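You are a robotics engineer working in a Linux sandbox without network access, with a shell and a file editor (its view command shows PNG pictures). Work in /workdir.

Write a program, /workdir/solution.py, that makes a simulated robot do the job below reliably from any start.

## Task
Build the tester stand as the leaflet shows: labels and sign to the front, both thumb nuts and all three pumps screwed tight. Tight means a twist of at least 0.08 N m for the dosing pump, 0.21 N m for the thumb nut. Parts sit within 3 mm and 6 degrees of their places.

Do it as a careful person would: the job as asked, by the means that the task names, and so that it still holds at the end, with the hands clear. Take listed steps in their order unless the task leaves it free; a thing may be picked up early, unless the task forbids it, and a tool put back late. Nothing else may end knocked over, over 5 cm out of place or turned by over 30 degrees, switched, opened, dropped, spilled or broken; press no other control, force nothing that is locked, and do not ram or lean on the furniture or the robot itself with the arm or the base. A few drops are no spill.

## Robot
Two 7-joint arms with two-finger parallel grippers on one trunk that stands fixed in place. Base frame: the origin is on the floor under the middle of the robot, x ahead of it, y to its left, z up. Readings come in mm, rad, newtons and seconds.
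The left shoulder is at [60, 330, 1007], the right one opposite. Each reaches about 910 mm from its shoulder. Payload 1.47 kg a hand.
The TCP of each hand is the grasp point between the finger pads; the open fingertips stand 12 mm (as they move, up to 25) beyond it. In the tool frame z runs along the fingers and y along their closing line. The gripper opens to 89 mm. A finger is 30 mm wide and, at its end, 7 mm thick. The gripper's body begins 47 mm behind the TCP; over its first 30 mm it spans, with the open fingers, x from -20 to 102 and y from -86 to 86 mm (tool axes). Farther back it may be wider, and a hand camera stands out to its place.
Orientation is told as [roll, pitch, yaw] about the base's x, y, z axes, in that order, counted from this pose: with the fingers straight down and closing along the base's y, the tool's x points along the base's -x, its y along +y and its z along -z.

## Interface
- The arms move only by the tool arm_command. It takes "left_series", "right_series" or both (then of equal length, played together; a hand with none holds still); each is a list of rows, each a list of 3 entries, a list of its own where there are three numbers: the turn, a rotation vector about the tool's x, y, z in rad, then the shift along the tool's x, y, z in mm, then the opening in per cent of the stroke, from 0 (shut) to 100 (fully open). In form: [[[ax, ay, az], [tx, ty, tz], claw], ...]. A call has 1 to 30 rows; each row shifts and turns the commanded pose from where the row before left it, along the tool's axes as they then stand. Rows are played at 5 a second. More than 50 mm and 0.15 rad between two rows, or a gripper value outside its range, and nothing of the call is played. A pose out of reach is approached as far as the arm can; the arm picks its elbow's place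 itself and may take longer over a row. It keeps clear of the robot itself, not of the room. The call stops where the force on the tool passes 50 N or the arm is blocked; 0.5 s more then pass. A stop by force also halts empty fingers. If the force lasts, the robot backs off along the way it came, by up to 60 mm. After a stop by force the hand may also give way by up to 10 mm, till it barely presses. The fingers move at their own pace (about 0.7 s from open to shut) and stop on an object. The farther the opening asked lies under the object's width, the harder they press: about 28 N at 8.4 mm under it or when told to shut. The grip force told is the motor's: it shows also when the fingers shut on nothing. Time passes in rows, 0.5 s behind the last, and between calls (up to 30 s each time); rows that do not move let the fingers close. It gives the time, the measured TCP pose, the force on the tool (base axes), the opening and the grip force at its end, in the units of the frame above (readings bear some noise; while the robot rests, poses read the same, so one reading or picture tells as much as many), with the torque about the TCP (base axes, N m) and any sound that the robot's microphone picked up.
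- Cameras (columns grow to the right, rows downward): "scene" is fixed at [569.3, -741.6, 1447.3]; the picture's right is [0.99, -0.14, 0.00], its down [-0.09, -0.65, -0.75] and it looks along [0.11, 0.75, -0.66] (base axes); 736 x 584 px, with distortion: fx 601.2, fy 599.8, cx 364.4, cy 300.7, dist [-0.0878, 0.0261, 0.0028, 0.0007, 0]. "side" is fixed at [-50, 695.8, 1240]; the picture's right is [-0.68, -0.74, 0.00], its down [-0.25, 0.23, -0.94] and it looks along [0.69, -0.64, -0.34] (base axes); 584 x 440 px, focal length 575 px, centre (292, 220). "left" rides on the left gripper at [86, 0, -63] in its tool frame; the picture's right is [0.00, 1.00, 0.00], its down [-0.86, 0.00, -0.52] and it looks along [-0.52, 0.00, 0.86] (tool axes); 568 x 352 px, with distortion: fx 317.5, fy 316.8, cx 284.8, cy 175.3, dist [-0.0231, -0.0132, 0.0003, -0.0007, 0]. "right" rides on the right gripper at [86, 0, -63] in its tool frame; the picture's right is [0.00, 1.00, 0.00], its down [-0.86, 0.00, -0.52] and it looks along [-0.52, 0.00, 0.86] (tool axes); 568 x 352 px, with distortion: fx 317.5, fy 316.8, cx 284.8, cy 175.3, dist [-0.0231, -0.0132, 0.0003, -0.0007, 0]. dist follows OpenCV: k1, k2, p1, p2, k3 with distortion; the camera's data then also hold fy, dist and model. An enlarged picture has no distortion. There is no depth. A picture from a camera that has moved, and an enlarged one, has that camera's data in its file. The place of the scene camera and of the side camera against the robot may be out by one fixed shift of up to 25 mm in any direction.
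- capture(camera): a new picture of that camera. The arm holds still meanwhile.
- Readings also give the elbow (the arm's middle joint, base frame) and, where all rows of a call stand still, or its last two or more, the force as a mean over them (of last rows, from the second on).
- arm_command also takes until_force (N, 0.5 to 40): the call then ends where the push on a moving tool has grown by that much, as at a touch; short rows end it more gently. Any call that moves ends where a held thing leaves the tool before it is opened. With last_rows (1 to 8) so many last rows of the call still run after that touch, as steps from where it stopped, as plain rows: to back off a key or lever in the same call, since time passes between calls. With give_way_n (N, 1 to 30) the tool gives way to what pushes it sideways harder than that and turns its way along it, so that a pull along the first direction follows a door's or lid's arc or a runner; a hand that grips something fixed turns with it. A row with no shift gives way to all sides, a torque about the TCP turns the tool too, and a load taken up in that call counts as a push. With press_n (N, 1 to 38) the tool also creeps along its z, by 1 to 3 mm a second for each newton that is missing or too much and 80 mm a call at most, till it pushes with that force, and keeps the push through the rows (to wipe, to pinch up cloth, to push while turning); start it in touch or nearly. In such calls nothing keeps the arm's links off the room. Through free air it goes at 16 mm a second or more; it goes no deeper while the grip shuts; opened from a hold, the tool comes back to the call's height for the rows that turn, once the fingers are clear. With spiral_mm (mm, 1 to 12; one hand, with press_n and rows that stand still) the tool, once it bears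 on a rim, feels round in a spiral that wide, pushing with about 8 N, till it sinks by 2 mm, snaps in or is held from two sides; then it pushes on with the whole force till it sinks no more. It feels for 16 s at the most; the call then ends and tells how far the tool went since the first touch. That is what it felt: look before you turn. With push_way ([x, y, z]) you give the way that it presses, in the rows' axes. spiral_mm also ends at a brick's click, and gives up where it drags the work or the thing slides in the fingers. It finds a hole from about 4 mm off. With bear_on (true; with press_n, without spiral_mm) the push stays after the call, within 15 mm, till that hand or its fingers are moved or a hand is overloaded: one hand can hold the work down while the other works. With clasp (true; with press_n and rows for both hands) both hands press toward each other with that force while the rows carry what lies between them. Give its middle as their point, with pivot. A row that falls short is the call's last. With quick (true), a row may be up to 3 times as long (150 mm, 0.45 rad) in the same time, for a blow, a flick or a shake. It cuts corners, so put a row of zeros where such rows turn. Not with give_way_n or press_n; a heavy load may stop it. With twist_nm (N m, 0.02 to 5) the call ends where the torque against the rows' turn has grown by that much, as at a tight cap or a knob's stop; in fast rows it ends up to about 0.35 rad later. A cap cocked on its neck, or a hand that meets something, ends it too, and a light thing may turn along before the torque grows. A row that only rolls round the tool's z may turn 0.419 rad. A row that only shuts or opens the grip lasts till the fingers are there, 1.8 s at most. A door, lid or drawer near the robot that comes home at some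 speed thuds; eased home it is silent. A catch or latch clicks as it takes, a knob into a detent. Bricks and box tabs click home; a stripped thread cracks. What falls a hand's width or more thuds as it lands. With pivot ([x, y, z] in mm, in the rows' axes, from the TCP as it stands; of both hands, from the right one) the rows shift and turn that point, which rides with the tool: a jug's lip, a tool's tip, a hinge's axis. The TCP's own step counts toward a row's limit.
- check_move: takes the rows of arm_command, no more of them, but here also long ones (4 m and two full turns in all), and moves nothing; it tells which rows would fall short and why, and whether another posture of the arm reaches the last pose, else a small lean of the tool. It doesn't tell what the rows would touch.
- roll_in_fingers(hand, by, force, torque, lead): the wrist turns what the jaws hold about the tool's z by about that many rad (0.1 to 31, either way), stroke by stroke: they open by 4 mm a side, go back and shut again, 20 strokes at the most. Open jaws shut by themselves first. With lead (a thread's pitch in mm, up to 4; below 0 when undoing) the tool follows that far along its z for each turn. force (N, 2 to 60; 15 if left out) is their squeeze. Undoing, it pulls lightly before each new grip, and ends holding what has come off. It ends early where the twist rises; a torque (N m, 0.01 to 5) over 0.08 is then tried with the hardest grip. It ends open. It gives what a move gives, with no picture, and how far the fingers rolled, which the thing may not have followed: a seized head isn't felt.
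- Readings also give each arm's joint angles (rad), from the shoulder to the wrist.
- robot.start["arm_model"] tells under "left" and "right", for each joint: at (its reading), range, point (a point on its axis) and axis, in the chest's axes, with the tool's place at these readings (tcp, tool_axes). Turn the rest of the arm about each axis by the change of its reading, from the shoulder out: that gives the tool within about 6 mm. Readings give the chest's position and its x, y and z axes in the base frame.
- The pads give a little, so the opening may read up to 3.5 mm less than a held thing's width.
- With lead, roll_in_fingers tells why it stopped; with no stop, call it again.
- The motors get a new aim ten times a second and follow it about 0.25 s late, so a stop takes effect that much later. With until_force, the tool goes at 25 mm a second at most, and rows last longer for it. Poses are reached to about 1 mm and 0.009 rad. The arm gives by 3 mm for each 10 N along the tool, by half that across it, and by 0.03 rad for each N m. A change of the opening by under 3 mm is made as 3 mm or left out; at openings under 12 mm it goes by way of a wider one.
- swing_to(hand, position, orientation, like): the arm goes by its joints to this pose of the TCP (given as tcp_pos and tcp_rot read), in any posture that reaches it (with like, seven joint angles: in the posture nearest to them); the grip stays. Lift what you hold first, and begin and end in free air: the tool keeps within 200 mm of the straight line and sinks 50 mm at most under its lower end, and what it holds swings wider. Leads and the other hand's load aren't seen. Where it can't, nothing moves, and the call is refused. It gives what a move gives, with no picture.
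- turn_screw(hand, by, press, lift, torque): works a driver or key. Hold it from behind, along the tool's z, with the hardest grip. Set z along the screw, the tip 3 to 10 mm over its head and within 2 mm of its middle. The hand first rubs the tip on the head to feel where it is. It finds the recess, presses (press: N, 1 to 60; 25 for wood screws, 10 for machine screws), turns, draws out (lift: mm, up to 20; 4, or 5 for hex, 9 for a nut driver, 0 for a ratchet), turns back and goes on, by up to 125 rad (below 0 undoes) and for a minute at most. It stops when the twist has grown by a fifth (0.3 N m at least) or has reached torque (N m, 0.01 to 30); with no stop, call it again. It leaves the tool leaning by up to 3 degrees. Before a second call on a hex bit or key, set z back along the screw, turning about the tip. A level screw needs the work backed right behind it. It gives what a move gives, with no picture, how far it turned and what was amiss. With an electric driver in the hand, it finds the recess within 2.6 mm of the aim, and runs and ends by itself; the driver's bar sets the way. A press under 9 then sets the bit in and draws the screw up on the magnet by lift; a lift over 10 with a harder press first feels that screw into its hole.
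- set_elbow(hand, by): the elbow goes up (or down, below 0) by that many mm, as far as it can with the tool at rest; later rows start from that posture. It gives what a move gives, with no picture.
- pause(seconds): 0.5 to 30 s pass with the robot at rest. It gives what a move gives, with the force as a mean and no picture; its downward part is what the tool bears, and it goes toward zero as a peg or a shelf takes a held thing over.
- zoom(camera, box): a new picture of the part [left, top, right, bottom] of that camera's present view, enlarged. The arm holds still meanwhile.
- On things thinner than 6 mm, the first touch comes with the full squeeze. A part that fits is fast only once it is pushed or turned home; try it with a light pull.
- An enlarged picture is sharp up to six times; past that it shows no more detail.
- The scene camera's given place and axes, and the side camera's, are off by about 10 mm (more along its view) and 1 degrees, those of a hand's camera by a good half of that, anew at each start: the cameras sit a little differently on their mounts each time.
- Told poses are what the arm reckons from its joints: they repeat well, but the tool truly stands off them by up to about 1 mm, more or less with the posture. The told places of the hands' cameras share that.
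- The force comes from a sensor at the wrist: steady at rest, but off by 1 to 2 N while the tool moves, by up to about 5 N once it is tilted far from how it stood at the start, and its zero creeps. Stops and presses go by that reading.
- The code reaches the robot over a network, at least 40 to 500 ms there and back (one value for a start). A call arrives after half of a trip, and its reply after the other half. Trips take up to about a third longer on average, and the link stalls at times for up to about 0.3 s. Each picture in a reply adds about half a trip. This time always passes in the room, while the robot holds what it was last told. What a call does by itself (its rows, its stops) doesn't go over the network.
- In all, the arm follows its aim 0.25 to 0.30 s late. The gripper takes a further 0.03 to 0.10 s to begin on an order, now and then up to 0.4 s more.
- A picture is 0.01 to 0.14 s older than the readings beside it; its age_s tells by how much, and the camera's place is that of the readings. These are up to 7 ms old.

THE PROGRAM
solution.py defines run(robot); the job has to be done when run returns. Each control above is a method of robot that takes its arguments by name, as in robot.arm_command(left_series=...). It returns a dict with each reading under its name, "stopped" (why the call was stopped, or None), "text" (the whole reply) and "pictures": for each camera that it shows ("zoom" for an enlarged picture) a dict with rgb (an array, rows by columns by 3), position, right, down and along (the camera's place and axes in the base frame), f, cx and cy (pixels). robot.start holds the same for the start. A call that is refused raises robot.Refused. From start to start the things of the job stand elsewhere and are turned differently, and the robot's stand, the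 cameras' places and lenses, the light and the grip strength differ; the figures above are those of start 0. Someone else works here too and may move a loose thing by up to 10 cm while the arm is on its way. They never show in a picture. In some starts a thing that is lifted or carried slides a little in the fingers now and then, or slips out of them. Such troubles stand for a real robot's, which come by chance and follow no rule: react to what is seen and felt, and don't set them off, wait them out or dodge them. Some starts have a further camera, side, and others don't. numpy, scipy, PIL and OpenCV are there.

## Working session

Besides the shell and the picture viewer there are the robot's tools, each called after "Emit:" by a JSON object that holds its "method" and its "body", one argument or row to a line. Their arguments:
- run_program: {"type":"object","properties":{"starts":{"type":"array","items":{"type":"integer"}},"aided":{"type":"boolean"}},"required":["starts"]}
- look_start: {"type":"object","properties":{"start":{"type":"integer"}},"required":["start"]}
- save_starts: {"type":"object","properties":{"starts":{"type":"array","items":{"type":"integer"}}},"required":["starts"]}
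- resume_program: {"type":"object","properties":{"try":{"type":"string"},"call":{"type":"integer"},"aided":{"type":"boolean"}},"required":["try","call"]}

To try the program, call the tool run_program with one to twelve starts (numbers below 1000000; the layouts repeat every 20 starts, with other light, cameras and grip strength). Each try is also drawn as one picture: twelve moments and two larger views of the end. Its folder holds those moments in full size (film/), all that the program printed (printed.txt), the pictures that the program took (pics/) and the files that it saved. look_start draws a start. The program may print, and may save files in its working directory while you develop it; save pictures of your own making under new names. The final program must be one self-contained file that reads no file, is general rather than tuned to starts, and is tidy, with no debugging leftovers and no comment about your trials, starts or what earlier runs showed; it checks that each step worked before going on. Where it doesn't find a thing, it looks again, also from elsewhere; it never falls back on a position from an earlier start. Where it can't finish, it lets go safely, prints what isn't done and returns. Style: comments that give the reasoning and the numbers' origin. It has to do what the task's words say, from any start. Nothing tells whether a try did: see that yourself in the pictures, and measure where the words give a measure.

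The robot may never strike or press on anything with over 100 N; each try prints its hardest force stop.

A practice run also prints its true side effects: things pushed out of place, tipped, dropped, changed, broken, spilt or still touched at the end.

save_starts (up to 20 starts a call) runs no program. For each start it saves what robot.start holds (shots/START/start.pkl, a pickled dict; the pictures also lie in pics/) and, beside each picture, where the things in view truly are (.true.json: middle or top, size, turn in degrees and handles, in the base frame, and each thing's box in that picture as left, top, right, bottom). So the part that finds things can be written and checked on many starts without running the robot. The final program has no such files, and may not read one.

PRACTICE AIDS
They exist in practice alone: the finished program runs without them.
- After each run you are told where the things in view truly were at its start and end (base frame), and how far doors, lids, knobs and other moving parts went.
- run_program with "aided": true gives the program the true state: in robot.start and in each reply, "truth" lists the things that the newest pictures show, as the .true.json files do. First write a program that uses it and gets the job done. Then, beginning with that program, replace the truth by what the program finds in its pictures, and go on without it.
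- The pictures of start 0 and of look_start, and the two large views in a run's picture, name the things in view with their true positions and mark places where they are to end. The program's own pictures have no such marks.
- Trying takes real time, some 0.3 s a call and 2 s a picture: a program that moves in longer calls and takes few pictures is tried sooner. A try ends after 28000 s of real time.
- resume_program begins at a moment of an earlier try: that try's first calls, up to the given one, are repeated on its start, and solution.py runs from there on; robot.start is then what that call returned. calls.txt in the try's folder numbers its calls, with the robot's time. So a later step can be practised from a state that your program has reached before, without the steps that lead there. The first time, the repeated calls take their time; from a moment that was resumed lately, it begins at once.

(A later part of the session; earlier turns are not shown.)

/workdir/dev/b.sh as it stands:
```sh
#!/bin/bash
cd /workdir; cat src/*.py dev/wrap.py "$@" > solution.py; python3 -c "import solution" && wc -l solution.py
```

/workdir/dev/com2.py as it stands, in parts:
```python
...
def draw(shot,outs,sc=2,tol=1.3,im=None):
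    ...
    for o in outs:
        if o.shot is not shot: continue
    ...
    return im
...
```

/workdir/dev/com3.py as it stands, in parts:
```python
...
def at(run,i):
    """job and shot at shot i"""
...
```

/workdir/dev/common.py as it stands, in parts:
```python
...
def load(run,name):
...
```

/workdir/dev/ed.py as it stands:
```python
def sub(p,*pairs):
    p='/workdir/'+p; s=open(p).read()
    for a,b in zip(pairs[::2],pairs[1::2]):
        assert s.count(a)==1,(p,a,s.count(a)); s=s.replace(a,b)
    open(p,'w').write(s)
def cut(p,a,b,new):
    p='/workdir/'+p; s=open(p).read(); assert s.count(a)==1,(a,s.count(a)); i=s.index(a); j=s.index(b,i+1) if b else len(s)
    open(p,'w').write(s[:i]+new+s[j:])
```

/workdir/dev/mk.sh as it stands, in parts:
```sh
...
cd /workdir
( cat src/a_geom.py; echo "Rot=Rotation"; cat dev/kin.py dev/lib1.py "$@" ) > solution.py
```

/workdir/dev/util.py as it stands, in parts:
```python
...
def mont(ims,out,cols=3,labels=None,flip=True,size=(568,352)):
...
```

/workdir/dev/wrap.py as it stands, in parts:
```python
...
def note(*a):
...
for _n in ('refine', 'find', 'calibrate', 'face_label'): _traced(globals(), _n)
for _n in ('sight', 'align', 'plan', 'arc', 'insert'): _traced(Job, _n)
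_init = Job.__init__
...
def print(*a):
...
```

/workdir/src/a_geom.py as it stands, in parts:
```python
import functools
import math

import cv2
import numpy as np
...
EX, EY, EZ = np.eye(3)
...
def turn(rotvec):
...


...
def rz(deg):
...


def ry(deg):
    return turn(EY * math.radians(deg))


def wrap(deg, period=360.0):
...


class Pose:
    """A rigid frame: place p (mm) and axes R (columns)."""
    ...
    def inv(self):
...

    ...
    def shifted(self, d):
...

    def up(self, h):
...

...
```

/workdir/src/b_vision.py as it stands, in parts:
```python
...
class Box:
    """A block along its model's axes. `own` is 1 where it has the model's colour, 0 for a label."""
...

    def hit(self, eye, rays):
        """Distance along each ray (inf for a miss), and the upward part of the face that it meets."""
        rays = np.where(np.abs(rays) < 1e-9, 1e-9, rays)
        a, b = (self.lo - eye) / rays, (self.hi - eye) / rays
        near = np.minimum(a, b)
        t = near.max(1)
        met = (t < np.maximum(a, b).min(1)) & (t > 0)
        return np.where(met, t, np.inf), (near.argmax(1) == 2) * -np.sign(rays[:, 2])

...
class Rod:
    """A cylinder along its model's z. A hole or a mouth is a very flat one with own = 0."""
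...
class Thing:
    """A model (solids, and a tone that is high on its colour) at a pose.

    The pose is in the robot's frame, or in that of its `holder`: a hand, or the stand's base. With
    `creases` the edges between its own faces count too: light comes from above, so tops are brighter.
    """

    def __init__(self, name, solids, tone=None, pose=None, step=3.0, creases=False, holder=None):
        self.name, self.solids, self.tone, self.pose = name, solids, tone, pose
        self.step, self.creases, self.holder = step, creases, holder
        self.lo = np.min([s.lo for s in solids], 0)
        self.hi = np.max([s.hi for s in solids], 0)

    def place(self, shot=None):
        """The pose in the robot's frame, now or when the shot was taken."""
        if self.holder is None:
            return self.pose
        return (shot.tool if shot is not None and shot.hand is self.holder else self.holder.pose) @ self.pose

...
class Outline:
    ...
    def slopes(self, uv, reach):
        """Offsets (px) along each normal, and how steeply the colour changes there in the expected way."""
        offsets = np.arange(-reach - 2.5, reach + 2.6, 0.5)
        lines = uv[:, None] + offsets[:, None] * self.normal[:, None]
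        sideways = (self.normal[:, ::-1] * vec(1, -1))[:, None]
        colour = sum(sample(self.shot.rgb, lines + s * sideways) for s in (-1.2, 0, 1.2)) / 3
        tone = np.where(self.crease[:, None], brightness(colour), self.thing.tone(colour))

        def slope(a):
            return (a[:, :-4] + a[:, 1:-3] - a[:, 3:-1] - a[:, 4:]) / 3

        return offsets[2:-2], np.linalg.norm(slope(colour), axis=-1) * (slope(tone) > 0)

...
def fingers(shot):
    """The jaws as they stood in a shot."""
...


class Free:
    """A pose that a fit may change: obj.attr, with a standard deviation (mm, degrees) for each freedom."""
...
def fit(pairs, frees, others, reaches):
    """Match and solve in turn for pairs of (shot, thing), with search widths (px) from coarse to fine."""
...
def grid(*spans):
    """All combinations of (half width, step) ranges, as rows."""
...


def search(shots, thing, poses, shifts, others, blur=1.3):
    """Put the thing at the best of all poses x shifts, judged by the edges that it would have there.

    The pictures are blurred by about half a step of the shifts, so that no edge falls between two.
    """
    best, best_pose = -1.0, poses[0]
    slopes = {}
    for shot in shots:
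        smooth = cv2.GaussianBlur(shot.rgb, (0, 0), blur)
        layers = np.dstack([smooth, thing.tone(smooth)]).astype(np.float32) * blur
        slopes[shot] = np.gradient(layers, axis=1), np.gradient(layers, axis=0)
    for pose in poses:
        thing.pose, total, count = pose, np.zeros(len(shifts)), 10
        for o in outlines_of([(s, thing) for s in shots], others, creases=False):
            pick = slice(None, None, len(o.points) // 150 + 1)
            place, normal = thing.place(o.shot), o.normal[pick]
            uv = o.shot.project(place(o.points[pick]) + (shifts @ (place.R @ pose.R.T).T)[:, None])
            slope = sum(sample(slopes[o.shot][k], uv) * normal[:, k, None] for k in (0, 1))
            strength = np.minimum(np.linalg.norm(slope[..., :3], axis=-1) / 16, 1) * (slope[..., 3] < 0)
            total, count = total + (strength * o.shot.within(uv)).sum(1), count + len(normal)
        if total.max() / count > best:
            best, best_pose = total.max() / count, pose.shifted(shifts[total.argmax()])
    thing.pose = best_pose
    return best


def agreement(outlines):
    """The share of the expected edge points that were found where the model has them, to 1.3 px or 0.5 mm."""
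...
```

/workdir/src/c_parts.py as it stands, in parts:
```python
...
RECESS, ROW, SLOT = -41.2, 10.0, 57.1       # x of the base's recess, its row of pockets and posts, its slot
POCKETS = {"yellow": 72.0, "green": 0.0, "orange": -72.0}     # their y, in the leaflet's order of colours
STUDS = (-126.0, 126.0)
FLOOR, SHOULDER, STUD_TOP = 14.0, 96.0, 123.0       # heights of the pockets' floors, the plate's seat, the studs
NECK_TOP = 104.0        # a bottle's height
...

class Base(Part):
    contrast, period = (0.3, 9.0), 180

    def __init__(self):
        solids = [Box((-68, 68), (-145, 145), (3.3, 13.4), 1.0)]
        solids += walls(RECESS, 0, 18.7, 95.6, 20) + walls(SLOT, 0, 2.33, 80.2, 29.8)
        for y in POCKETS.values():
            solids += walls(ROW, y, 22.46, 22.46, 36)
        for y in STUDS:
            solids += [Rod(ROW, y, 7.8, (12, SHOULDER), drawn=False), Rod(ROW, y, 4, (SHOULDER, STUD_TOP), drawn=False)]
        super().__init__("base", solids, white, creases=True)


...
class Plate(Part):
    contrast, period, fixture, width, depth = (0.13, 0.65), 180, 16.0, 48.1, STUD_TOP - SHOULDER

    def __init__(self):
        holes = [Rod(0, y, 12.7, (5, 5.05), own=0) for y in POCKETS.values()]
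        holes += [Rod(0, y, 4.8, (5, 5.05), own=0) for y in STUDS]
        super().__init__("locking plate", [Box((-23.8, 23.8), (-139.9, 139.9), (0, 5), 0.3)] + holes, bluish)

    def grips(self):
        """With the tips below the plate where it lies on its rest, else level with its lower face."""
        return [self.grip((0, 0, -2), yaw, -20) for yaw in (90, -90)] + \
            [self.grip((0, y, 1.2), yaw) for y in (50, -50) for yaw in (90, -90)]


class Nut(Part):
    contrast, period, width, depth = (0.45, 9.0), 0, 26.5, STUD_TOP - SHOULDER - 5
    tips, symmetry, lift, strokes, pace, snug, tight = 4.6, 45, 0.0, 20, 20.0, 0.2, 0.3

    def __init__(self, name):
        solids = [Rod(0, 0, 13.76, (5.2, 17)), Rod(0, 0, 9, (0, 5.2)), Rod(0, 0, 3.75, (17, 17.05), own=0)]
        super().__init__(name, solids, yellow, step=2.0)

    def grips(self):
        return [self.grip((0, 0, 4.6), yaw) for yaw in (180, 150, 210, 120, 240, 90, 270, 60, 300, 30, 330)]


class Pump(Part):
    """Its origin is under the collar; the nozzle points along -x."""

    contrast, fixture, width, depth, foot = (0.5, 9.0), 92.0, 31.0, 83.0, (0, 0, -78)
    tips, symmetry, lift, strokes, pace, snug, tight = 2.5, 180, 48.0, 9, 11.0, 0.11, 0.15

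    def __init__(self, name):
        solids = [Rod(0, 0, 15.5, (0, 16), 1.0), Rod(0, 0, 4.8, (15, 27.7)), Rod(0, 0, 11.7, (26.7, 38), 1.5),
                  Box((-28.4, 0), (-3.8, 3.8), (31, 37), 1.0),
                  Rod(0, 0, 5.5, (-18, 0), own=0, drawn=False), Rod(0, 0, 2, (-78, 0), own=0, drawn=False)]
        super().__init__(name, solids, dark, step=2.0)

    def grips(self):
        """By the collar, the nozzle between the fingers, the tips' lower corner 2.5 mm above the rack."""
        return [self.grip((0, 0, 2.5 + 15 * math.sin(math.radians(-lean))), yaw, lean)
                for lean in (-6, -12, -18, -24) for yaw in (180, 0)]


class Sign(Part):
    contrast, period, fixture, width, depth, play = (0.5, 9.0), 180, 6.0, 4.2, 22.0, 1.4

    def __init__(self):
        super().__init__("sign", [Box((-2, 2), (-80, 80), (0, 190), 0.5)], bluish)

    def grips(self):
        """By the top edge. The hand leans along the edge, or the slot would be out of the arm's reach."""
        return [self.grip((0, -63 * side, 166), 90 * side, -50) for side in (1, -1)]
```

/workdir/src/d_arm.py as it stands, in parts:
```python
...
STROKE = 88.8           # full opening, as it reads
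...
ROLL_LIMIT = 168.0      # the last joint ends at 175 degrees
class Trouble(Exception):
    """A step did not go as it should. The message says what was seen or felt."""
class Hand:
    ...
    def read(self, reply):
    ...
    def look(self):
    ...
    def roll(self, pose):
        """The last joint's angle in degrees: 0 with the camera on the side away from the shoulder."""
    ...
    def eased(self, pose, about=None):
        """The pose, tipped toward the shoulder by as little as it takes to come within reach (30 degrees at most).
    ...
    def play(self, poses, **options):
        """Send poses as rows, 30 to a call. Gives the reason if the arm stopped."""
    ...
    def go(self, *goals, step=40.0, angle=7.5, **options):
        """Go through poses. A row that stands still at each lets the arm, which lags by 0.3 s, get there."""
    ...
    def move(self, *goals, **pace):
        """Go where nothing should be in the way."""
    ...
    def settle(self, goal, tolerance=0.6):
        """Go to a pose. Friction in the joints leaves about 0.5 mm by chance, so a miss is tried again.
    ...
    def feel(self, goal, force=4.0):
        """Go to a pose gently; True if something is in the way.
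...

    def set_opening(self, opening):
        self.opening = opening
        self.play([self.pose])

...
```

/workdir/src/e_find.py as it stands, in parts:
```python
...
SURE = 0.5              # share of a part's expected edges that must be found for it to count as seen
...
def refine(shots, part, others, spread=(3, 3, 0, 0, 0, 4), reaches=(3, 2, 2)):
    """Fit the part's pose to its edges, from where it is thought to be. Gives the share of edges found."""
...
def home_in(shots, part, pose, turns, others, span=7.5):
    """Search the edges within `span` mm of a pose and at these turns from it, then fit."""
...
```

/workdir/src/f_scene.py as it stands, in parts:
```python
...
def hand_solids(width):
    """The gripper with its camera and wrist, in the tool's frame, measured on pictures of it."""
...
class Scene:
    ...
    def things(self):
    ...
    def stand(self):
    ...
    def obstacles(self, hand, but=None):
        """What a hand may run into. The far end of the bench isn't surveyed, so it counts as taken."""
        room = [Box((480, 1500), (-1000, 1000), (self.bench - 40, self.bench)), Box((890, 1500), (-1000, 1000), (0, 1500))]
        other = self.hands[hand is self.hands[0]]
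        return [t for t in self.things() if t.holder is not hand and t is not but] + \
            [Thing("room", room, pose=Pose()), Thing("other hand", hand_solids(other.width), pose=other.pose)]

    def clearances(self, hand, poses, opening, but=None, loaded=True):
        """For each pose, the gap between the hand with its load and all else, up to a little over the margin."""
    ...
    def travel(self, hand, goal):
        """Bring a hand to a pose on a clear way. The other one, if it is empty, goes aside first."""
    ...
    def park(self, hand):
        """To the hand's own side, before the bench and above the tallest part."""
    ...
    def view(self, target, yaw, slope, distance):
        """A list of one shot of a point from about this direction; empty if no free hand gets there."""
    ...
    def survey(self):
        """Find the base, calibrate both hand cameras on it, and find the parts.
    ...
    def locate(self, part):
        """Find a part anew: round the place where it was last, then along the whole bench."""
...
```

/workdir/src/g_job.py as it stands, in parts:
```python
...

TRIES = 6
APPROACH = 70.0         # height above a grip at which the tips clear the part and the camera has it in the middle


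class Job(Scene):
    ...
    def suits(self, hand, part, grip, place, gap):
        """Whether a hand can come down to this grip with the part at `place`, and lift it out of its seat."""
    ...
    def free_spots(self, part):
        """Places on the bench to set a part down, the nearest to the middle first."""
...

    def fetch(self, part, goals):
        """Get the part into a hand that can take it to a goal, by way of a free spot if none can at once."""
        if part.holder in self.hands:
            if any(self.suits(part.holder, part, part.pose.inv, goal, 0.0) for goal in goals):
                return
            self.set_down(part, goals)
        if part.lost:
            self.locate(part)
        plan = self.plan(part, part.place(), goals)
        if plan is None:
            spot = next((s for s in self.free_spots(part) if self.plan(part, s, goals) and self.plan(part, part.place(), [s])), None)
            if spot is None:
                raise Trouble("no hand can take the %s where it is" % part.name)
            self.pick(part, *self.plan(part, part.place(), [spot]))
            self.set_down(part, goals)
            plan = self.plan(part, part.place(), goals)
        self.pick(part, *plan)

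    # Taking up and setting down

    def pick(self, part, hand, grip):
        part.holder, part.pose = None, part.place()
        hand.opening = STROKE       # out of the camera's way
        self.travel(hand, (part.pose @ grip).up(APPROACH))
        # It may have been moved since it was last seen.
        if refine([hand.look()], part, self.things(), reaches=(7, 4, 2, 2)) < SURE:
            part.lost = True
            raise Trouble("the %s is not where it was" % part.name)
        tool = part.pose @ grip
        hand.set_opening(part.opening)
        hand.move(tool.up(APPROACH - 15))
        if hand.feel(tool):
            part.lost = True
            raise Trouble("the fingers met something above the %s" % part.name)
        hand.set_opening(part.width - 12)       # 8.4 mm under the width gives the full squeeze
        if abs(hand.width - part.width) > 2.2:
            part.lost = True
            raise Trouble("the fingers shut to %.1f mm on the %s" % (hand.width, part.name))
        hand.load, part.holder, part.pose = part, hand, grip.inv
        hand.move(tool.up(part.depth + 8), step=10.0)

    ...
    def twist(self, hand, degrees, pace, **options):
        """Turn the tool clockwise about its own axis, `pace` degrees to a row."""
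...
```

View /workdir/pics/m.png

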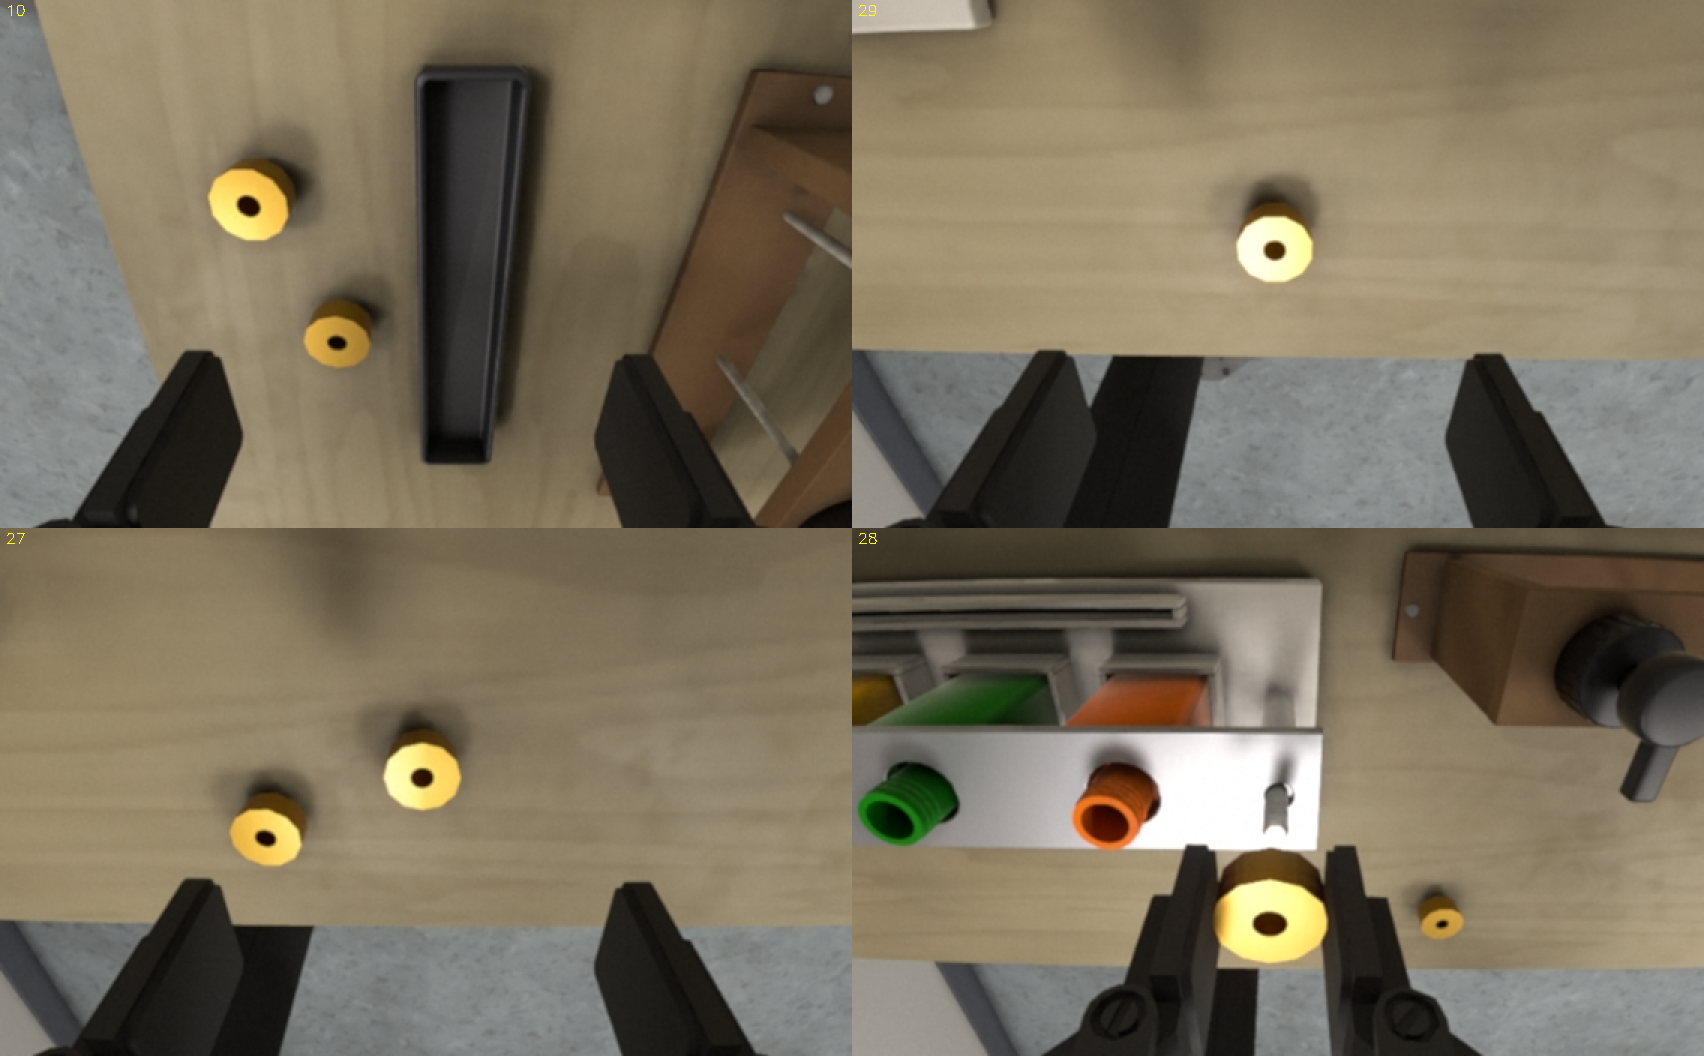

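```bash
cd /workdir && cat > /tmp/p.py <<'E'
exec(open('dev/ed.py').read())
sub('src/a_geom.py','''def ry(deg):''','''def rx(deg):
    return turn(EX * math.radians(deg))


def ry(deg):''')
sub('src/b_vision.py',
'''    `creases` the edges between its own faces count too: light comes from above, so tops are brighter.
    """

''','''    `creases` the edges between its own faces count too: light comes from above, so tops are brighter.
    """

    shiny = False

''',
'''    def hit(self, eye, rays):
        """Distance, upward part''','''    def shade(self, rgb):
        """What is higher inside the thing than outside at its edges: its tone, or the glare that bleaches metal."""
        return self.tone(rgb) + self.shiny * np.clip((rgb[..., :2].min(-1) - 215) / 35, 0, 1)

    def hit(self, eye, rays):
        """Distance, upward part''',
'self.thing.tone(colour))','self.thing.shade(colour))',
'thing.tone(smooth)]','thing.shade(smooth)]')
sub('src/c_parts.py',
'''    contrast, period, fixture, width, depth = (0.13, 0.65), 180, 16.0, 48.1, STUD_TOP - SHOULDER
''','''    contrast, period, fixture, width, depth, shiny = (0.13, 0.65), 180, 16.0, 48.1, STUD_TOP - SHOULDER, True
''',
'''    contrast, period, width, depth = (0.45, 9.0), 0, 26.5, STUD_TOP - SHOULDER - 5
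    tips, symmetry, lift, strokes, pace, snug, tight = 4.6, 45, 0.0, 20, 20.0, 0.2, 0.3
''','''    contrast, period, width, depth, shiny = (0.45, 9.0), 0, 26.5, STUD_TOP - SHOULDER - 5, True
    thread = Thread(start=7.5, pitch=1.25, tips=6.5, symmetry=45, lift=0.0, pace=20.0, snug=0.2, tight=0.3)
''',
'''    tips, symmetry, lift, strokes, pace, snug, tight = 2.5, 180, 48.0, 9, 11.0, 0.11, 0.15
''','''    thread = Thread(start=6.0, pitch=3.0, tips=5.0, symmetry=180, lift=50.0, pace=11.0, snug=0.11, tight=0.15)
''',
'''class Base(Part):''','''class Thread(NamedTuple):
    """How a part is screwed on."""

    start: float        # mm above its seat at which the thread takes
    pitch: float
    tips: float         # mm above its seat at which the fingertips take it for each stroke
    symmetry: int       # degrees after which the fingers fit it again
    lift: float         # mm that the open hand has to rise to turn back
    pace: float         # degrees to a row
    snug: float         # N m that end a stroke: above the reading's wavering of 0.1
    tight: float        # N m that it has to hold: what the task asks, and the reading's error on top


class Base(Part):''',
'''    contrast, period, fixture, width, depth, play = (0.5, 9.0), 180, 6.0, 4.2, 22.0, 1.4
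''','''    contrast, period, fixture, width, depth, play = (0.5, 9.0), 180, 6.0, 4.2, 22.0, 1.4
    foot = (0, -80, 0)      # the corner under the grip
''',
'''        return [self.grip((0, -63 * side, 166), 90 * side, -50) for side in (1, -1)]''',
'''        return [self.grip((0, -63, 166), 90, -50)]''')
sub('src/a_geom.py','import math\n','import math\nfrom typing import NamedTuple\n')
sub('src/f_scene.py',
'''        other = self.hands[hand is self.hands[0]]
        return [t for t in self.things() if t.holder is not hand and t is not but] + \\
            [Thing("room", room, pose=Pose()), Thing("other hand", hand_solids(other.width), pose=other.pose)]
''','''        things = [t for t in self.things() if t.holder is not hand and t is not but] + [Thing("room", room, pose=Pose())]
        other = self.hands[hand is self.hands[0]]
        if other in self.parked or other.load not in (None, but):       # else it will go aside first
            things.append(Thing("other hand", hand_solids(other.width), pose=other.pose))
        return things
''')
cut('src/g_job.py','    def fetch(self, part, goals):',None,'''    def fetch(self, part, goals):
        """Get the part into a hand that can take it to a goal, by way of a free spot if none can at once."""
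        for _ in range(3):
            if part.holder in self.hands:
                if any(self.suits(part.holder, part, part.pose.inv, goal, 0.0) for goal in goals):
                    return
                self.set_down(part, goals)
            if part.lost:
                self.locate(part)
            relays = (self.plan(part, part.place(), [s]) for s in self.free_spots(part) if self.plan(part, s, goals))
            plan = self.plan(part, part.place(), goals) or next(filter(None, islice(relays, 8)), None)
            if plan is None:
                part.lost = True
                raise Trouble("no hand can take the %s where it is" % part.name)
            self.pick(part, *plan)
        raise Trouble("no hand can bring the %s to its place" % part.name)

    # Taking up and setting down

    def pick(self, part, hand, grip):
        part.holder, part.pose = None, part.place()
        hand.opening = STROKE       # out of the camera's way
        self.travel(hand, (part.pose @ grip).up(APPROACH))
        # It may have been moved since it was last seen.
        if home_in([hand.look()], part, part.pose, (-3, 0, 3) if part.period else (0,), self.things(), span=4.5) < SURE:
            part.lost = True
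            raise Trouble("the %s is not where it was" % part.name)
        tool = part.pose @ grip
        hand.set_opening(part.opening)
        hand.move(tool.up(APPROACH - 15))
        if hand.feel(tool):
            part.lost = True
            raise Trouble("the fingers met something above the %s" % part.name)
        self.take_hold(hand, part, grip)
        hand.move(tool.up(part.depth + 8), step=10.0)

    def take_hold(self, hand, part, grip):
        hand.set_opening(part.width - 12)       # 8.4 mm under the width gives the full squeeze
        if abs(hand.width - part.width) > FIT:
            part.lost = True
            raise Trouble("the fingers shut to %.1f mm on the %s" % (hand.width, part.name))
        hand.load, part.holder, part.pose = part, hand, grip.inv

    def sight(self, part, shot):
        """Measure how a held part sits in the fingers. The pads fix all but its slide and turn between them.

        One picture tells depth poorly, so the height and the lean are only changed if it has plainly slid.
        """
        held, others = part.pose, self.things()
        share, kept = refine([shot], part, others, (1.5, 0.3, 0, 0, 0, 0)), part.pose
        leans = [Pose(R=ry(lean)) @ held for lean in np.linspace(-14, 14, 15)]
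        search([shot], part, leans, grid((12, 1.5), (0, 1), (12, 1.5)), others)
        slid = refine([shot], part, others, (2, 0.3, 2, 0, 3, 0))
        if slid < share + 0.12:
            part.pose = kept
        return max(share, slid)

    def align(self, shot):
        """Fit the stand to a shot, which also takes up the arm's error of up to 1 mm in this posture."""
        pairs, free = [(shot, thing) for thing in self.stand()], Free(self.base, "pose", (1.5, 1.5, 0, 0, 0, 0.4))
        return agreement(fit(pairs, [free], self.things(), (4, 2, 2)))

    def let_go(self, part, holder, pose, rise=APPROACH):
        hand = part.holder
        hand.set_opening(part.opening)
        hand.load, part.holder, part.pose = None, holder, pose
        if rise:
            hand.move(hand.pose.up(rise), step=20.0)

    def set_down(self, part, goals):
        """Put a held part on a free spot from which it can be taken to a goal."""
        hand, grip = part.holder, part.pose.inv
        spot = next((s for s in self.free_spots(part) if self.suits(hand, part, grip, s, 0.5) and self.plan(part, s, goals)), None)
        if spot is None:
            raise Trouble("there is no free spot for the %s" % part.name)
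        self.travel(hand, (spot @ grip).up(25))
        self.sight(part, hand.look())
        hand.feel((spot @ part.pose.inv).up(-3))
        self.let_go(part, None, spot)

    def height(self, part, seat):
        """How far a held part's foot is above where it is when the part sits in a seat."""
        return (part.place()(part.foot) - (self.base.pose @ seat)(part.foot))[2]

    def insert(self, part, seats, above=0.0):
        """Fetch a part and lower it into one of the seats, or onto a thread that takes `above` it. Gives the seat."""
        self.fetch(part, [self.base.pose @ seat.up(above) for seat in seats])
        hand = part.holder
        seat = next(s for gap in (5.0, 0.0) for s in seats
                    if self.suits(hand, part, part.pose.inv, self.base.pose @ s.up(above), gap))

        def tool(height):
            return (self.base.pose @ seat @ part.pose.inv).up(above + height)

        self.travel(hand, tool(part.depth + 20))
        shot = hand.look()
        if min(self.align(shot), self.sight(part, shot)) < SURE:
            raise Trouble("the %s and its seat do not look as they should" % part.name)
        hand.settle(tool(part.depth + 3))
        hand.feel(tool(-3))
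        short = self.height(part, seat) - above
        note("short", part.name, round(short, 1))
        if short > 3.0:
            raise Trouble("the %s stopped %.1f mm above its seat" % (part.name, short))
        return seat

    def recover(self, part):
        """After trouble: bring the hands up into free air, and note whether the part is still held."""
        for hand in self.hands:
            if hand.load and abs(hand.width - hand.load.width) > FIT:
                hand.load.pose, hand.load.holder, hand.load.lost, hand.load = hand.load.place(), None, True, None
            if hand not in self.parked:
                if not hand.load and hand.opening < part.opening:
                    hand.set_opening(part.opening)
                if hand.pose(hand.foot())[2] < self.bench + 170:
                    hand.go(hand.pose.up(part.depth + 10 if hand.load else APPROACH), step=15.0)

    def persist(self, part, step, *arguments):
        """Do a step of the leaflet, looking afresh and trying again when something goes wrong."""
        for _ in range(TRIES):
            try:
                return step(part, *arguments)
            except Trouble as trouble:
                print("trouble:", trouble)
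                self.recover(part)
        raise Trouble("the %s could not be fitted" % part.name)

    def put_in(self, part, seats):
        seat = self.insert(part, seats)
        hand = part.holder
        self.let_go(part, self.base, seat)
        self.check(part, hand)

    def check(self, part, hand):
        seat = part.pose
        share = refine([hand.look()], part, self.things(), (1.5, 1.5, 0, 0, 0, 8))
        note("check", part.name, round(share, 2), seat.inv @ part.pose)
        part.pose = seat

    # Screwing

    def arc(self, hand, part, tool):
        """The widest span of the last joint (from, to) over which the open hand can turn round a part."""
        rolls = np.linspace(-ROLL_LIMIT + 3, ROLL_LIMIT - 3, 34)
        poses = [hand.eased(Pose(tool.p, rz(roll - hand.roll(tool)) @ tool.R)) for roll in rolls]
        free = np.r_[False, self.clearances(hand, poses, part.opening, part, loaded=False) > 1.0, False]
        changes = np.flatnonzero(np.diff(free)).reshape(-1, 2)
        if not len(changes):
            raise Trouble("there is no room to turn the %s" % part.name)
        first, end = max(changes, key=lambda c: c[1] - c[0])
        return rolls[first + (first > 0)], rolls[end - 1 - (end < len(rolls))]

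    def stroke(self, hand, thread, end):
        """Turn a held part till the last joint is at `end`, pressing lightly. True once it is tight."""
        while hand.roll(hand.pose) > end + 5:
            stopped = hand.twist(hand.roll(hand.pose) - end, thread.pace, press_n=3.5, twist_nm=thread.snug)
            if stopped and "torque grew" not in stopped:
                raise Trouble("the %s hand stopped: %s" % (hand.name, stopped))
            if stopped:
                # The stop may be a jolt. A tight thread keeps up its torque through further small steps.
                held = 0
                for _ in range(8):
                    hand.twist(2.3, 2.3)
                    held += hand.moment[2] > thread.tight
                    if held == 2:
                        return True
        return False

    def screw(self, hand, part, seat):
        """Screw a part tight that sits on its thread, held or not, and let go of it."""
        thread, middle = part.thread, Pose((self.base.pose @ seat).p)
        low, high = self.arc(hand, part, middle @ part.grip((0, 0, thread.tips), 180))
        needed, turned = 360 * thread.start / thread.pitch, 0.0
        while turned < 2 * needed:
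            if not hand.load:
                tool = middle @ part.grip((0, 0, thread.tips), part.place().yaw)
                back = thread.symmetry * math.floor((high + 2 - hand.roll(tool)) / thread.symmetry)
                tool = Pose(tool.p, rz(back) @ tool.R)
                hand.opening = part.opening
                if np.linalg.norm((hand.pose(hand.foot()) - middle.p)[:2]) < 5:
                    hand.twist(hand.roll(hand.pose) - hand.roll(tool), 23.0)
                else:
                    self.travel(hand, tool.up(APPROACH))
                    self.align(hand.look())
                    tool = tool.shifted((self.base.pose @ seat).p - middle.p)
                    middle = Pose((self.base.pose @ seat).p)
                if thread.lift:
                    hand.move(tool.up(thread.lift - 5))
                    if hand.feel(tool):
                        raise Trouble("the fingers met something above the %s" % part.name)
                else:
                    hand.move(tool)
                self.take_hold(hand, part, part.place().inv @ hand.pose)
            before = hand.roll(hand.pose)
            tight = self.stroke(hand, thread, low)
            turned += before - hand.roll(hand.pose)
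            pose = Pose(seat.up(thread.start * max(1 - turned / needed, 0)).p, rz((self.base.pose.inv @ part.place()).yaw))
            note("stroke", part.name, self.base.pose.inv @ part.place(), round(turned), tight)
            self.let_go(part, self.base, Pose(seat.p, pose.R) if tight else pose, APPROACH if tight else thread.lift)
            if tight:
                print(part.name, "turned", round(turned), "yaw", round(pose.yaw))
                return self.check(part, hand)
        raise Trouble("the %s does not come tight" % part.name)

    def fit_nut(self, nut, y):
        seat = self.insert(nut, [Pose((ROW, y, SHOULDER + 5), rz(yaw)) for yaw in range(0, 360, 30)], nut.thread.start)
        self.screw(nut.holder, nut, seat)

    def fit_pump(self, pump, y):
        seat = self.insert(pump, [Pose((ROW, y, FLOOR + NECK_TOP - 11))], pump.thread.start)
        hand = pump.holder
        hand.play([hand.pose] * 3, press_n=4, push_way=(hand.pose.R.T @ -EZ).tolist())
        self.let_go(pump, self.base, seat.up(pump.thread.start))
        self.check(pump, hand)
        self.screw(min(self.hands, key=lambda h: np.linalg.norm(h.shoulder - pump.place().p) + 5 * (h is not hand)), pump, seat)

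    # The sign

    def watch(self, sign):
        """Measure the held sign against the stand. Its own hand sees it edge-on, so the other one looks."""
        shots = self.view(self.base.pose((SLOT, -30, 95)), 55, 58, 330)
        if not shots or self.align(shots[0]) < SURE:
            raise Trouble("the slot can't be seen")
        leans = [Pose(R=ry(lean)) @ sign.pose for lean in np.linspace(-10, 10, 21)]
        search(shots, sign, leans, grid((12, 1.5), (0, 1), (12, 1.5)), self.things())
        if refine(shots, sign, self.things(), (2, 1, 2, 0.1, 2, 0.1)) < SURE:
            raise Trouble("the sign does not look as it should")
        note("watch", self.base.pose.inv @ sign.place(), self.base.pose.inv(sign.place()(sign.foot)))

    def fit_sign(self, sign, seat):
        self.fetch(sign, [self.base.pose @ seat])
        hand = sign.holder

        def tool(x, y, height, lean):
            """With the corner this far from its place, and the bottom edge rising from it by `lean` degrees."""
            corner = Pose(sign.foot)
            return self.base.pose @ seat @ corner @ Pose((x, y, height), rx(lean)) @ corner.inv @ sign.pose.inv

        self.travel(hand, tool(0, 4, 32, 3))
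        self.watch(sign)
        self.sign_tool = tool
        SIGN(self, hand, sign, seat, tool)

    def steps(self):
        """The leaflet's steps in their order: the part, what is done with it, and where."""
        yield self.tray, self.put_in, [Pose((RECESS, 0, FLOOR), rz(yaw)) for yaw in (0, 180)]
        for colour, y in sorted(POCKETS.items(), key=lambda item: item[1]):
            yield self.bottles[colour], self.put_in, [Pose((ROW, y, FLOOR))]
        yield self.plate, self.put_in, [Pose((ROW, 0, SHOULDER), rz(yaw)) for yaw in (0, 180)]
        for nut, y in zip(sorted(self.nuts, key=lambda n: n.place().p[1]), STUDS):
            yield nut, self.fit_nut, y
        for pump, y in zip(sorted(self.pumps, key=lambda p: p.place().p[1]), sorted(POCKETS.values())):
            yield pump, self.fit_pump, y
        yield self.sign, self.fit_sign, Pose((SLOT, 0, FLOOR))


def SIGN(*a):
    pass


def run(robot):
    job = Job(robot)
    job.survey()
    for part, step, where in list(job.steps()):
        job.persist(part, step, where)
    for hand in job.hands:
        if not hand.load:
            job.park(hand)
''')
sub('src/g_job.py','TRIES = 6\n','TRIES = 6\nFIT = 2.2               # mm by which the opening may miss a held part\'s width; a nut\'s corners make 1.6\n')
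sub('src/a_geom.py','import math\n','import math\nfrom itertools import islice\n')
sub('src/d_arm.py','''    def set_opening(self, opening):''','''    def twist(self, degrees, pace, **options):
        """Turn the tool clockwise about its own axis, `pace` degrees to a row."""
        n = max(1, math.ceil(abs(degrees) / pace))
        return self.play([self.pose @ Pose(R=rz(degrees * k / n)) for k in list(range(1, n + 1)) + [n]], **options)

    def set_opening(self, opening):''')
sub('dev/wrap.py',"('sight', 'align', 'plan', 'arc', 'insert')","('sight', 'align', 'arc')")
E
python3 /tmp/p.py && dev/b.sh && cat > /tmp/a.py <<'E'
exec(open('dev/com3.py').read())
for i,k in ((10,'tray'),(29,'nut'),(27,'nut'),(16,'green'),(24,'plate')):
    j,s=at('025_start0',i)
    p=min((q for q in j.parts if k in q.name),key=lambda q:np.linalg.norm(q.place().p-s.tool.p)); p0=p.pose
    print(i,p.name,p0,home_in([s],p,p.pose,(-3,0,3) if p.period else (0,),j.things(),span=4.5),p.pose)
for i in (11,14,17,22,25,28,36):
    j,s=at('025_start0',i); p=s.hand.load
    if p is None: continue
    p0=p.pose; t=time.time(); print(i,p.name,p0,round(j.align(s),2),j.base.pose,round(j.sight(p,s),2),p.pose,round(time.time()-t,1))
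E
python3 /tmp/a.py
```

```text
1609 solution.py
10 drip tray (639.2, -280.9, 739.2; yaw 2.6, tilt 0.0) 0.6705882352941176 (643.3, -281.9, 739.2; yaw -0.7, tilt 0.0)
29 thumb nut (558.0, -235.0, 739.2; yaw 0.0, tilt 0.0) 0.9682539682539683 (557.4, -234.8, 739.2; yaw 0.0, tilt 0.0)
27 thumb nut (586.0, -296.7, 739.2; yaw 0.0, tilt 0.0) 1.0 (585.9, -296.8, 739.2; yaw -0.0, tilt 0.0)
16 green bottle (567.7, 407.3, 739.2; yaw -11.3, tilt 0.0) 0.7525773195876289 (566.0, 406.2, 739.2; yaw -12.0, tilt 0.0)
24 locking plate (685.2, 330.3, 755.2; yaw -0.2, tilt 0.0) 1.0 (684.5, 330.4, 755.2; yaw -0.2, tilt 0.0)
11 drip tray (-32.0, 17.0, 32.5; yaw -90.0, tilt 0.0) 0.96 (699.7, -0.5, 739.2; yaw -0.1, tilt 0.0) 0.95 (-32.4, 16.7, 32.5; yaw -90.0, tilt 0.0) 0.2
14 orange bottle (-16.0, 0.0, 79.4; yaw -90.0, tilt 16.0) 0.81 (699.8, -0.4, 739.3; yaw 0.0, tilt 0.0) 0.97 (-18.1, -0.1, 81.8; yaw -90.0, tilt 15.3) 0.3
17 green bottle (-16.0, 0.0, 79.4; yaw 180.0, tilt 16.0) 0.84 (698.8, -0.2, 739.6; yaw -0.1, tilt 0.0) 0.92 (-17.8, -0.2, 79.4; yaw 180.0, tilt 16.0) 0.2
22 yellow bottle (-16.0, 0.0, 79.4; yaw 90.0, tilt 16.0) 0.86 (699.7, 0.8, 739.6; yaw -0.0, tilt 0.0) 0.99 (-17.1, -0.0, 80.9; yaw 90.0, tilt 15.4) 0.3
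25 locking plate (0.7, -0.0, 21.0; yaw 90.0, tilt 20.0) 0.96 (700.1, 0.4, 739.6; yaw -0.1, tilt 0.0) 0.95 (0.8, -0.0, 21.0; yaw 90.0, tilt 20.0) 0.3
28 thumb nut (0.0, 0.0, 29.4; yaw 180.0, tilt 0.0) 0.62 (700.1, 0.0, 739.6; yaw -0.1, tilt 0.0) 0.87 (-1.4, -0.1, 29.4; yaw 180.0, tilt 0.0) 0.3
36 thumb nut (0.0, 0.0, 29.4; yaw 180.0, tilt 0.0) 0.0 (699.8, 0.2, 738.6; yaw -0.1, tilt 0.0) 0.98 (0.6, -0.1, 29.4; yaw 180.0, tilt 0.0) 0.1
```

```bash
cd /workdir && cat > /tmp/a.py <<'E'
exec(open('dev/com3.py').read())
j,s=at('025_start0',10)
for v in (80,200,280): print(s.rgb[v,272:366:2].astype(int).T)
ims=[]
for i in (14,22):
    j,s=at('025_start0',i); p=s.hand.load
    o=fit([(s,p)],[Free(p,'pose',(1.5,.3,0,0,0,0))],j.things(),(3,2,2)); print(agreement(o),p.pose)
    ims.append(draw(s,o,sc=4)[400:,600:1700])
mont(ims,'pics/m.png',cols=2,flip=False,size=(880,806))
E
python3 /tmp/a.py
```

```text
[[114 112  89  74  53  28  12  11  10  13  14  20  24  31  39  47  49  53  55  55  57  57  60  59  60  59  61  61  62  64  64  66  70  67  33  31  34  64  65  40  27  29  35  40  48  61  82]
 [102 101  81  71  53  27  11  10  11  12  14  19  23  30  38  46  47  51  53  54  56  56  58  58  59  57  59  60  59  61  62  64  68  65  32  30  33  63  64  38  24  25  29  35  42  53  74]
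 [ 81  80  68  70  52  26  10   8   9  11  12  17  22  29  38  45  48  51  53  54  55  55  58  57  59  57  60  59  59  62  62  63  67  66  34  31  35  64  63  36  18  18  19  25  30  39  55]]
[[102  99  98  87  71  38  19  11  15  17  20  25  28  33  39  40  45  47  52  52  52  53  53  52  54  53  54  59  61  29  28  48  55  38  28  30  33  41  50  66  83  87  91  95  96  98 100]
 [ 91  89  90  82  69  38  18  12  15  17  19  24  27  33  38  40  44  46  50  51  50  52  50  50  53  51  52  57  61  28  26  46  54  35  24  25  27  34  43  58  73  77  79  83  86  87  89]
 [ 73  71  71  69  66  37  17  11  13  17  18  23  26  32  38  38  43  45  50  50  50  52  50  50  52  51  51  56  61  28  27  47  54  31  16  17  18  23  31  42  55  58  60  64  65  67  67]]
[[107 102  96  90  74  53  32  14  13  13  18  25  31  36  40  41  42  43  43  44  44  43  42  42  54  43  28  45  57  49  44  50  56  70  84  91  96 101 104 105 106 106 103 102 106 108 109]
 [ 96  91  87  80  69  52  31  12  12  12  16  24  30  34  39  42  41  43  43  42  42  42  41  40  52  42  27  44  56  46  40  44  50  62  74  81  86  90  93  94  94  94  91  90  93  96  96]
 [ 75  71  67  64  61  49  29  11  10  11  15  24  30  34  38  40  41  41  43  43  41  42  40  40  51  42  28  44  54  39  28  32  37  46  56  62  65  69  71  71  71  72  69  69  71  73  73]]
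0.7142857142857143 (-17.7, -0.1, 79.4; yaw -90.0, tilt 16.0)
0.8082191780821918 (-17.0, -0.0, 79.4; yaw 90.0, tilt 16.0)
```

View /workdir/pics/m.png

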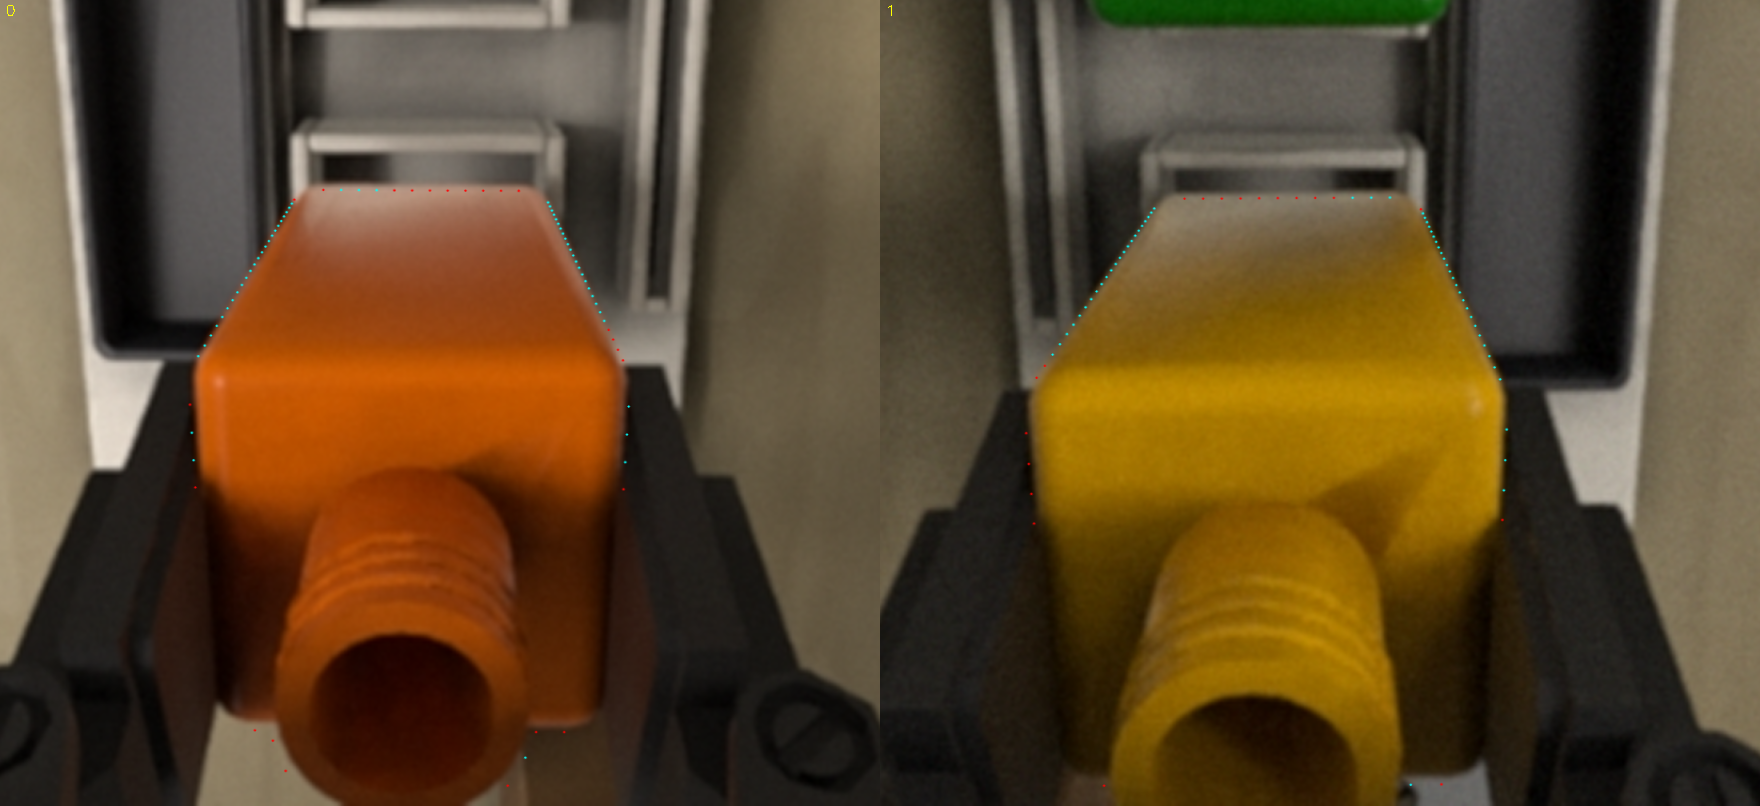

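```bash
cd /workdir && cat dev/v2.py; ls -d runs/022_* | wc -l; cat > /tmp/a.py <<'E'
exec(open('dev/com3.py').read())
def mk(p,h,r,top,nr):
    p.solids=[Box((-h,h),(-h,h),(0,top),r),Rod(0,0,nr,(80,NECK_TOP)),p.solids[2],Box((-h-.05,-h),(-16.9,16.9),(25.6,70.9),own=0,drawn=p.label.drawn)]
J={i:at('025_start0',i) for i in (13,14,16,17,19,20,21,22)}
P0={i:[q.pose for q in j.parts] for i,(j,s) in J.items()}
for h,r,top,nr in ((21.7,2.5,81.3,10.45),(21.5,2.5,81.3,10.45),(21.3,2.5,81.3,10.45),(21.5,3.5,81.3,10.45),(21.5,3,81,10.3),(21.3,3,81,10.3),(21.5,4,81,10.3)):
    out=[]
    for i,(j,s) in J.items():
        for q,pp in zip(j.parts,P0[i]): q.pose=pp
        p=s.hand.load or min(j.bottles.values(),key=lambda q:np.linalg.norm(q.place().p-s.tool.p))
        mk(p,h,r,top,nr)
        if s.hand.load:
            a=refine([s],p,j.things(),(1.5,.3,0,0,0,0)); x=p.pose.p[0]
            b=refine([s],p,j.things(),(2,.3,2,0,3,0)); out.append('H%.2f %.1f|%.2f %.1f %.1f %.1f'%(a,x,b,p.pose.p[0],p.pose.p[2],p.pose.tilt))
        else:
            a=refine([s],p,j.things()); out.append('%.2f %.1f %.1f'%(a,*p.pose.p[:2]))
    print(h,r,top,'  '.join(out))
E
python3 /tmp/a.py
```

```text
exec(open('dev/com2.py').read())
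M=pickle.load(open('dev/mounts2.pkl','rb'))
_h=home_in
def home_in(*a,**k):
    global last
    r=_h(*a,**k); last.append(round(r,2)); return r
for r in RUNS[int(sys.argv[1]):int(sys.argv[2])]:
    H,S=loadlog(r+'/log.pkl'); T=truth(num(r))
    for h in H.values(): h.mount=Pose(*M[num(r),h.name])
    ss=[s for s in S if s.tag!='base']+[S[2],S[6]]
    known=[T[0]]; print(num(r))
    for p in [Sign(),Bottle('orange',orange),Bottle('yellow',yellow),Bottle('green',green),Plate(),Tray(),Pump('pump'),Pump('pump'),Pump('pump'),Nut('nut'),Nut('nut')]:
        t=time.time(); last=[]
        ok=find(ss,p,[Pose([0,0,740+p.fixture])],known,740)
        if not ok: print('  MISSED',p.name,last); continue
        lab=face_label(ss,p,known,740) if isinstance(p,Bottle) else ''
        if lab: refine(ss,p,known)
        tt=min([q for q in T if q.name==p.name],key=lambda q:np.linalg.norm(q.pose.p-p.pose.p))
        print('  %-14s'%p.name,p.pose.p-tt.pose.p,round(wrap(p.pose.yaw-tt.pose.yaw),1) if p.period else '',lab,last,round(time.time()-t,1))
        known.append(p)
12
21.7 2.5 81.3 0.99 567.7 216.7  H0.71 -17.7|0.95 -17.9 81.4 15.4  0.78 566.2 406.2  H0.86 -17.8|0.89 -18.2 81.4 15.8  H0.58 -16.7|0.83 -17.1 81.3 14.5  0.77 8.8 -0.5  0.99 584.9 307.9  H0.81 -17.0|0.99 -17.0 80.9 15.4
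21.5 2.5 81.3 0.98 567.6 216.9  H0.87 -17.1|0.94 -17.3 80.6 15.5  0.82 566.2 406.3  H0.86 -17.2|0.92 -17.5 80.9 15.8  H0.78 -17.5|0.93 -16.6 80.7 14.8  0.80 8.8 -0.5  0.99 585.0 307.7  H0.96 -16.4|0.97 -16.5 80.2 15.5
21.3 2.5 81.3 0.88 567.6 217.5  H0.91 -16.7|0.97 -16.9 80.4 15.8  0.81 566.3 406.4  H0.88 -16.7|0.90 -16.8 80.4 15.8  H0.84 -16.9|0.95 -16.1 80.1 15.0  0.80 8.8 -0.3  0.89 585.2 307.3  H0.97 -16.0|0.97 -15.9 79.6 15.7
21.5 3.5 81.3 0.88 567.5 217.7  H0.96 -16.5|0.96 -16.7 80.1 15.9  0.90 566.1 406.3  H0.88 -16.5|0.93 -16.5 80.2 15.8  H0.84 -16.8|0.95 -16.0 79.7 15.1  0.73 8.7 -0.2  0.86 585.2 307.1  H0.96 -15.8|0.96 -15.8 79.5 15.9
21.5 3 81 0.86 567.6 217.3  H0.95 -16.8|0.99 -17.0 80.4 15.6  0.83 566.1 406.4  H0.90 -16.8|0.92 -17.0 80.2 15.8  H0.83 -17.1|0.94 -16.1 80.0 14.8  0.80 8.6 -0.3  0.88 585.1 307.4  H0.97 -16.1|0.99 -15.9 79.5 15.6
21.3 3 81 0.71 567.9 217.4  H0.96 -16.3|0.96 -16.4 79.8 15.9  0.81 566.3 406.4  H0.91 -16.3|0.90 -16.2 79.6 15.8  H0.81 -16.6|0.97 -15.6 79.3 15.0  0.77 8.6 -0.1  0.65 585.6 307.9  H0.94 -15.7|0.99 -15.3 78.8 15.8
21.5 4 81 0.72 567.5 218.3  H0.93 -16.2|0.95 -16.3 79.6 16.0  0.85 566.1 406.3  H0.91 -16.1|0.96 -15.7 79.6 15.5  H0.90 -16.3|0.94 -15.5 79.1 15.1  0.77 8.6 -0.1  0.68 585.7 307.9  H0.96 -15.5|0.96 -15.4 78.9 16.0
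```

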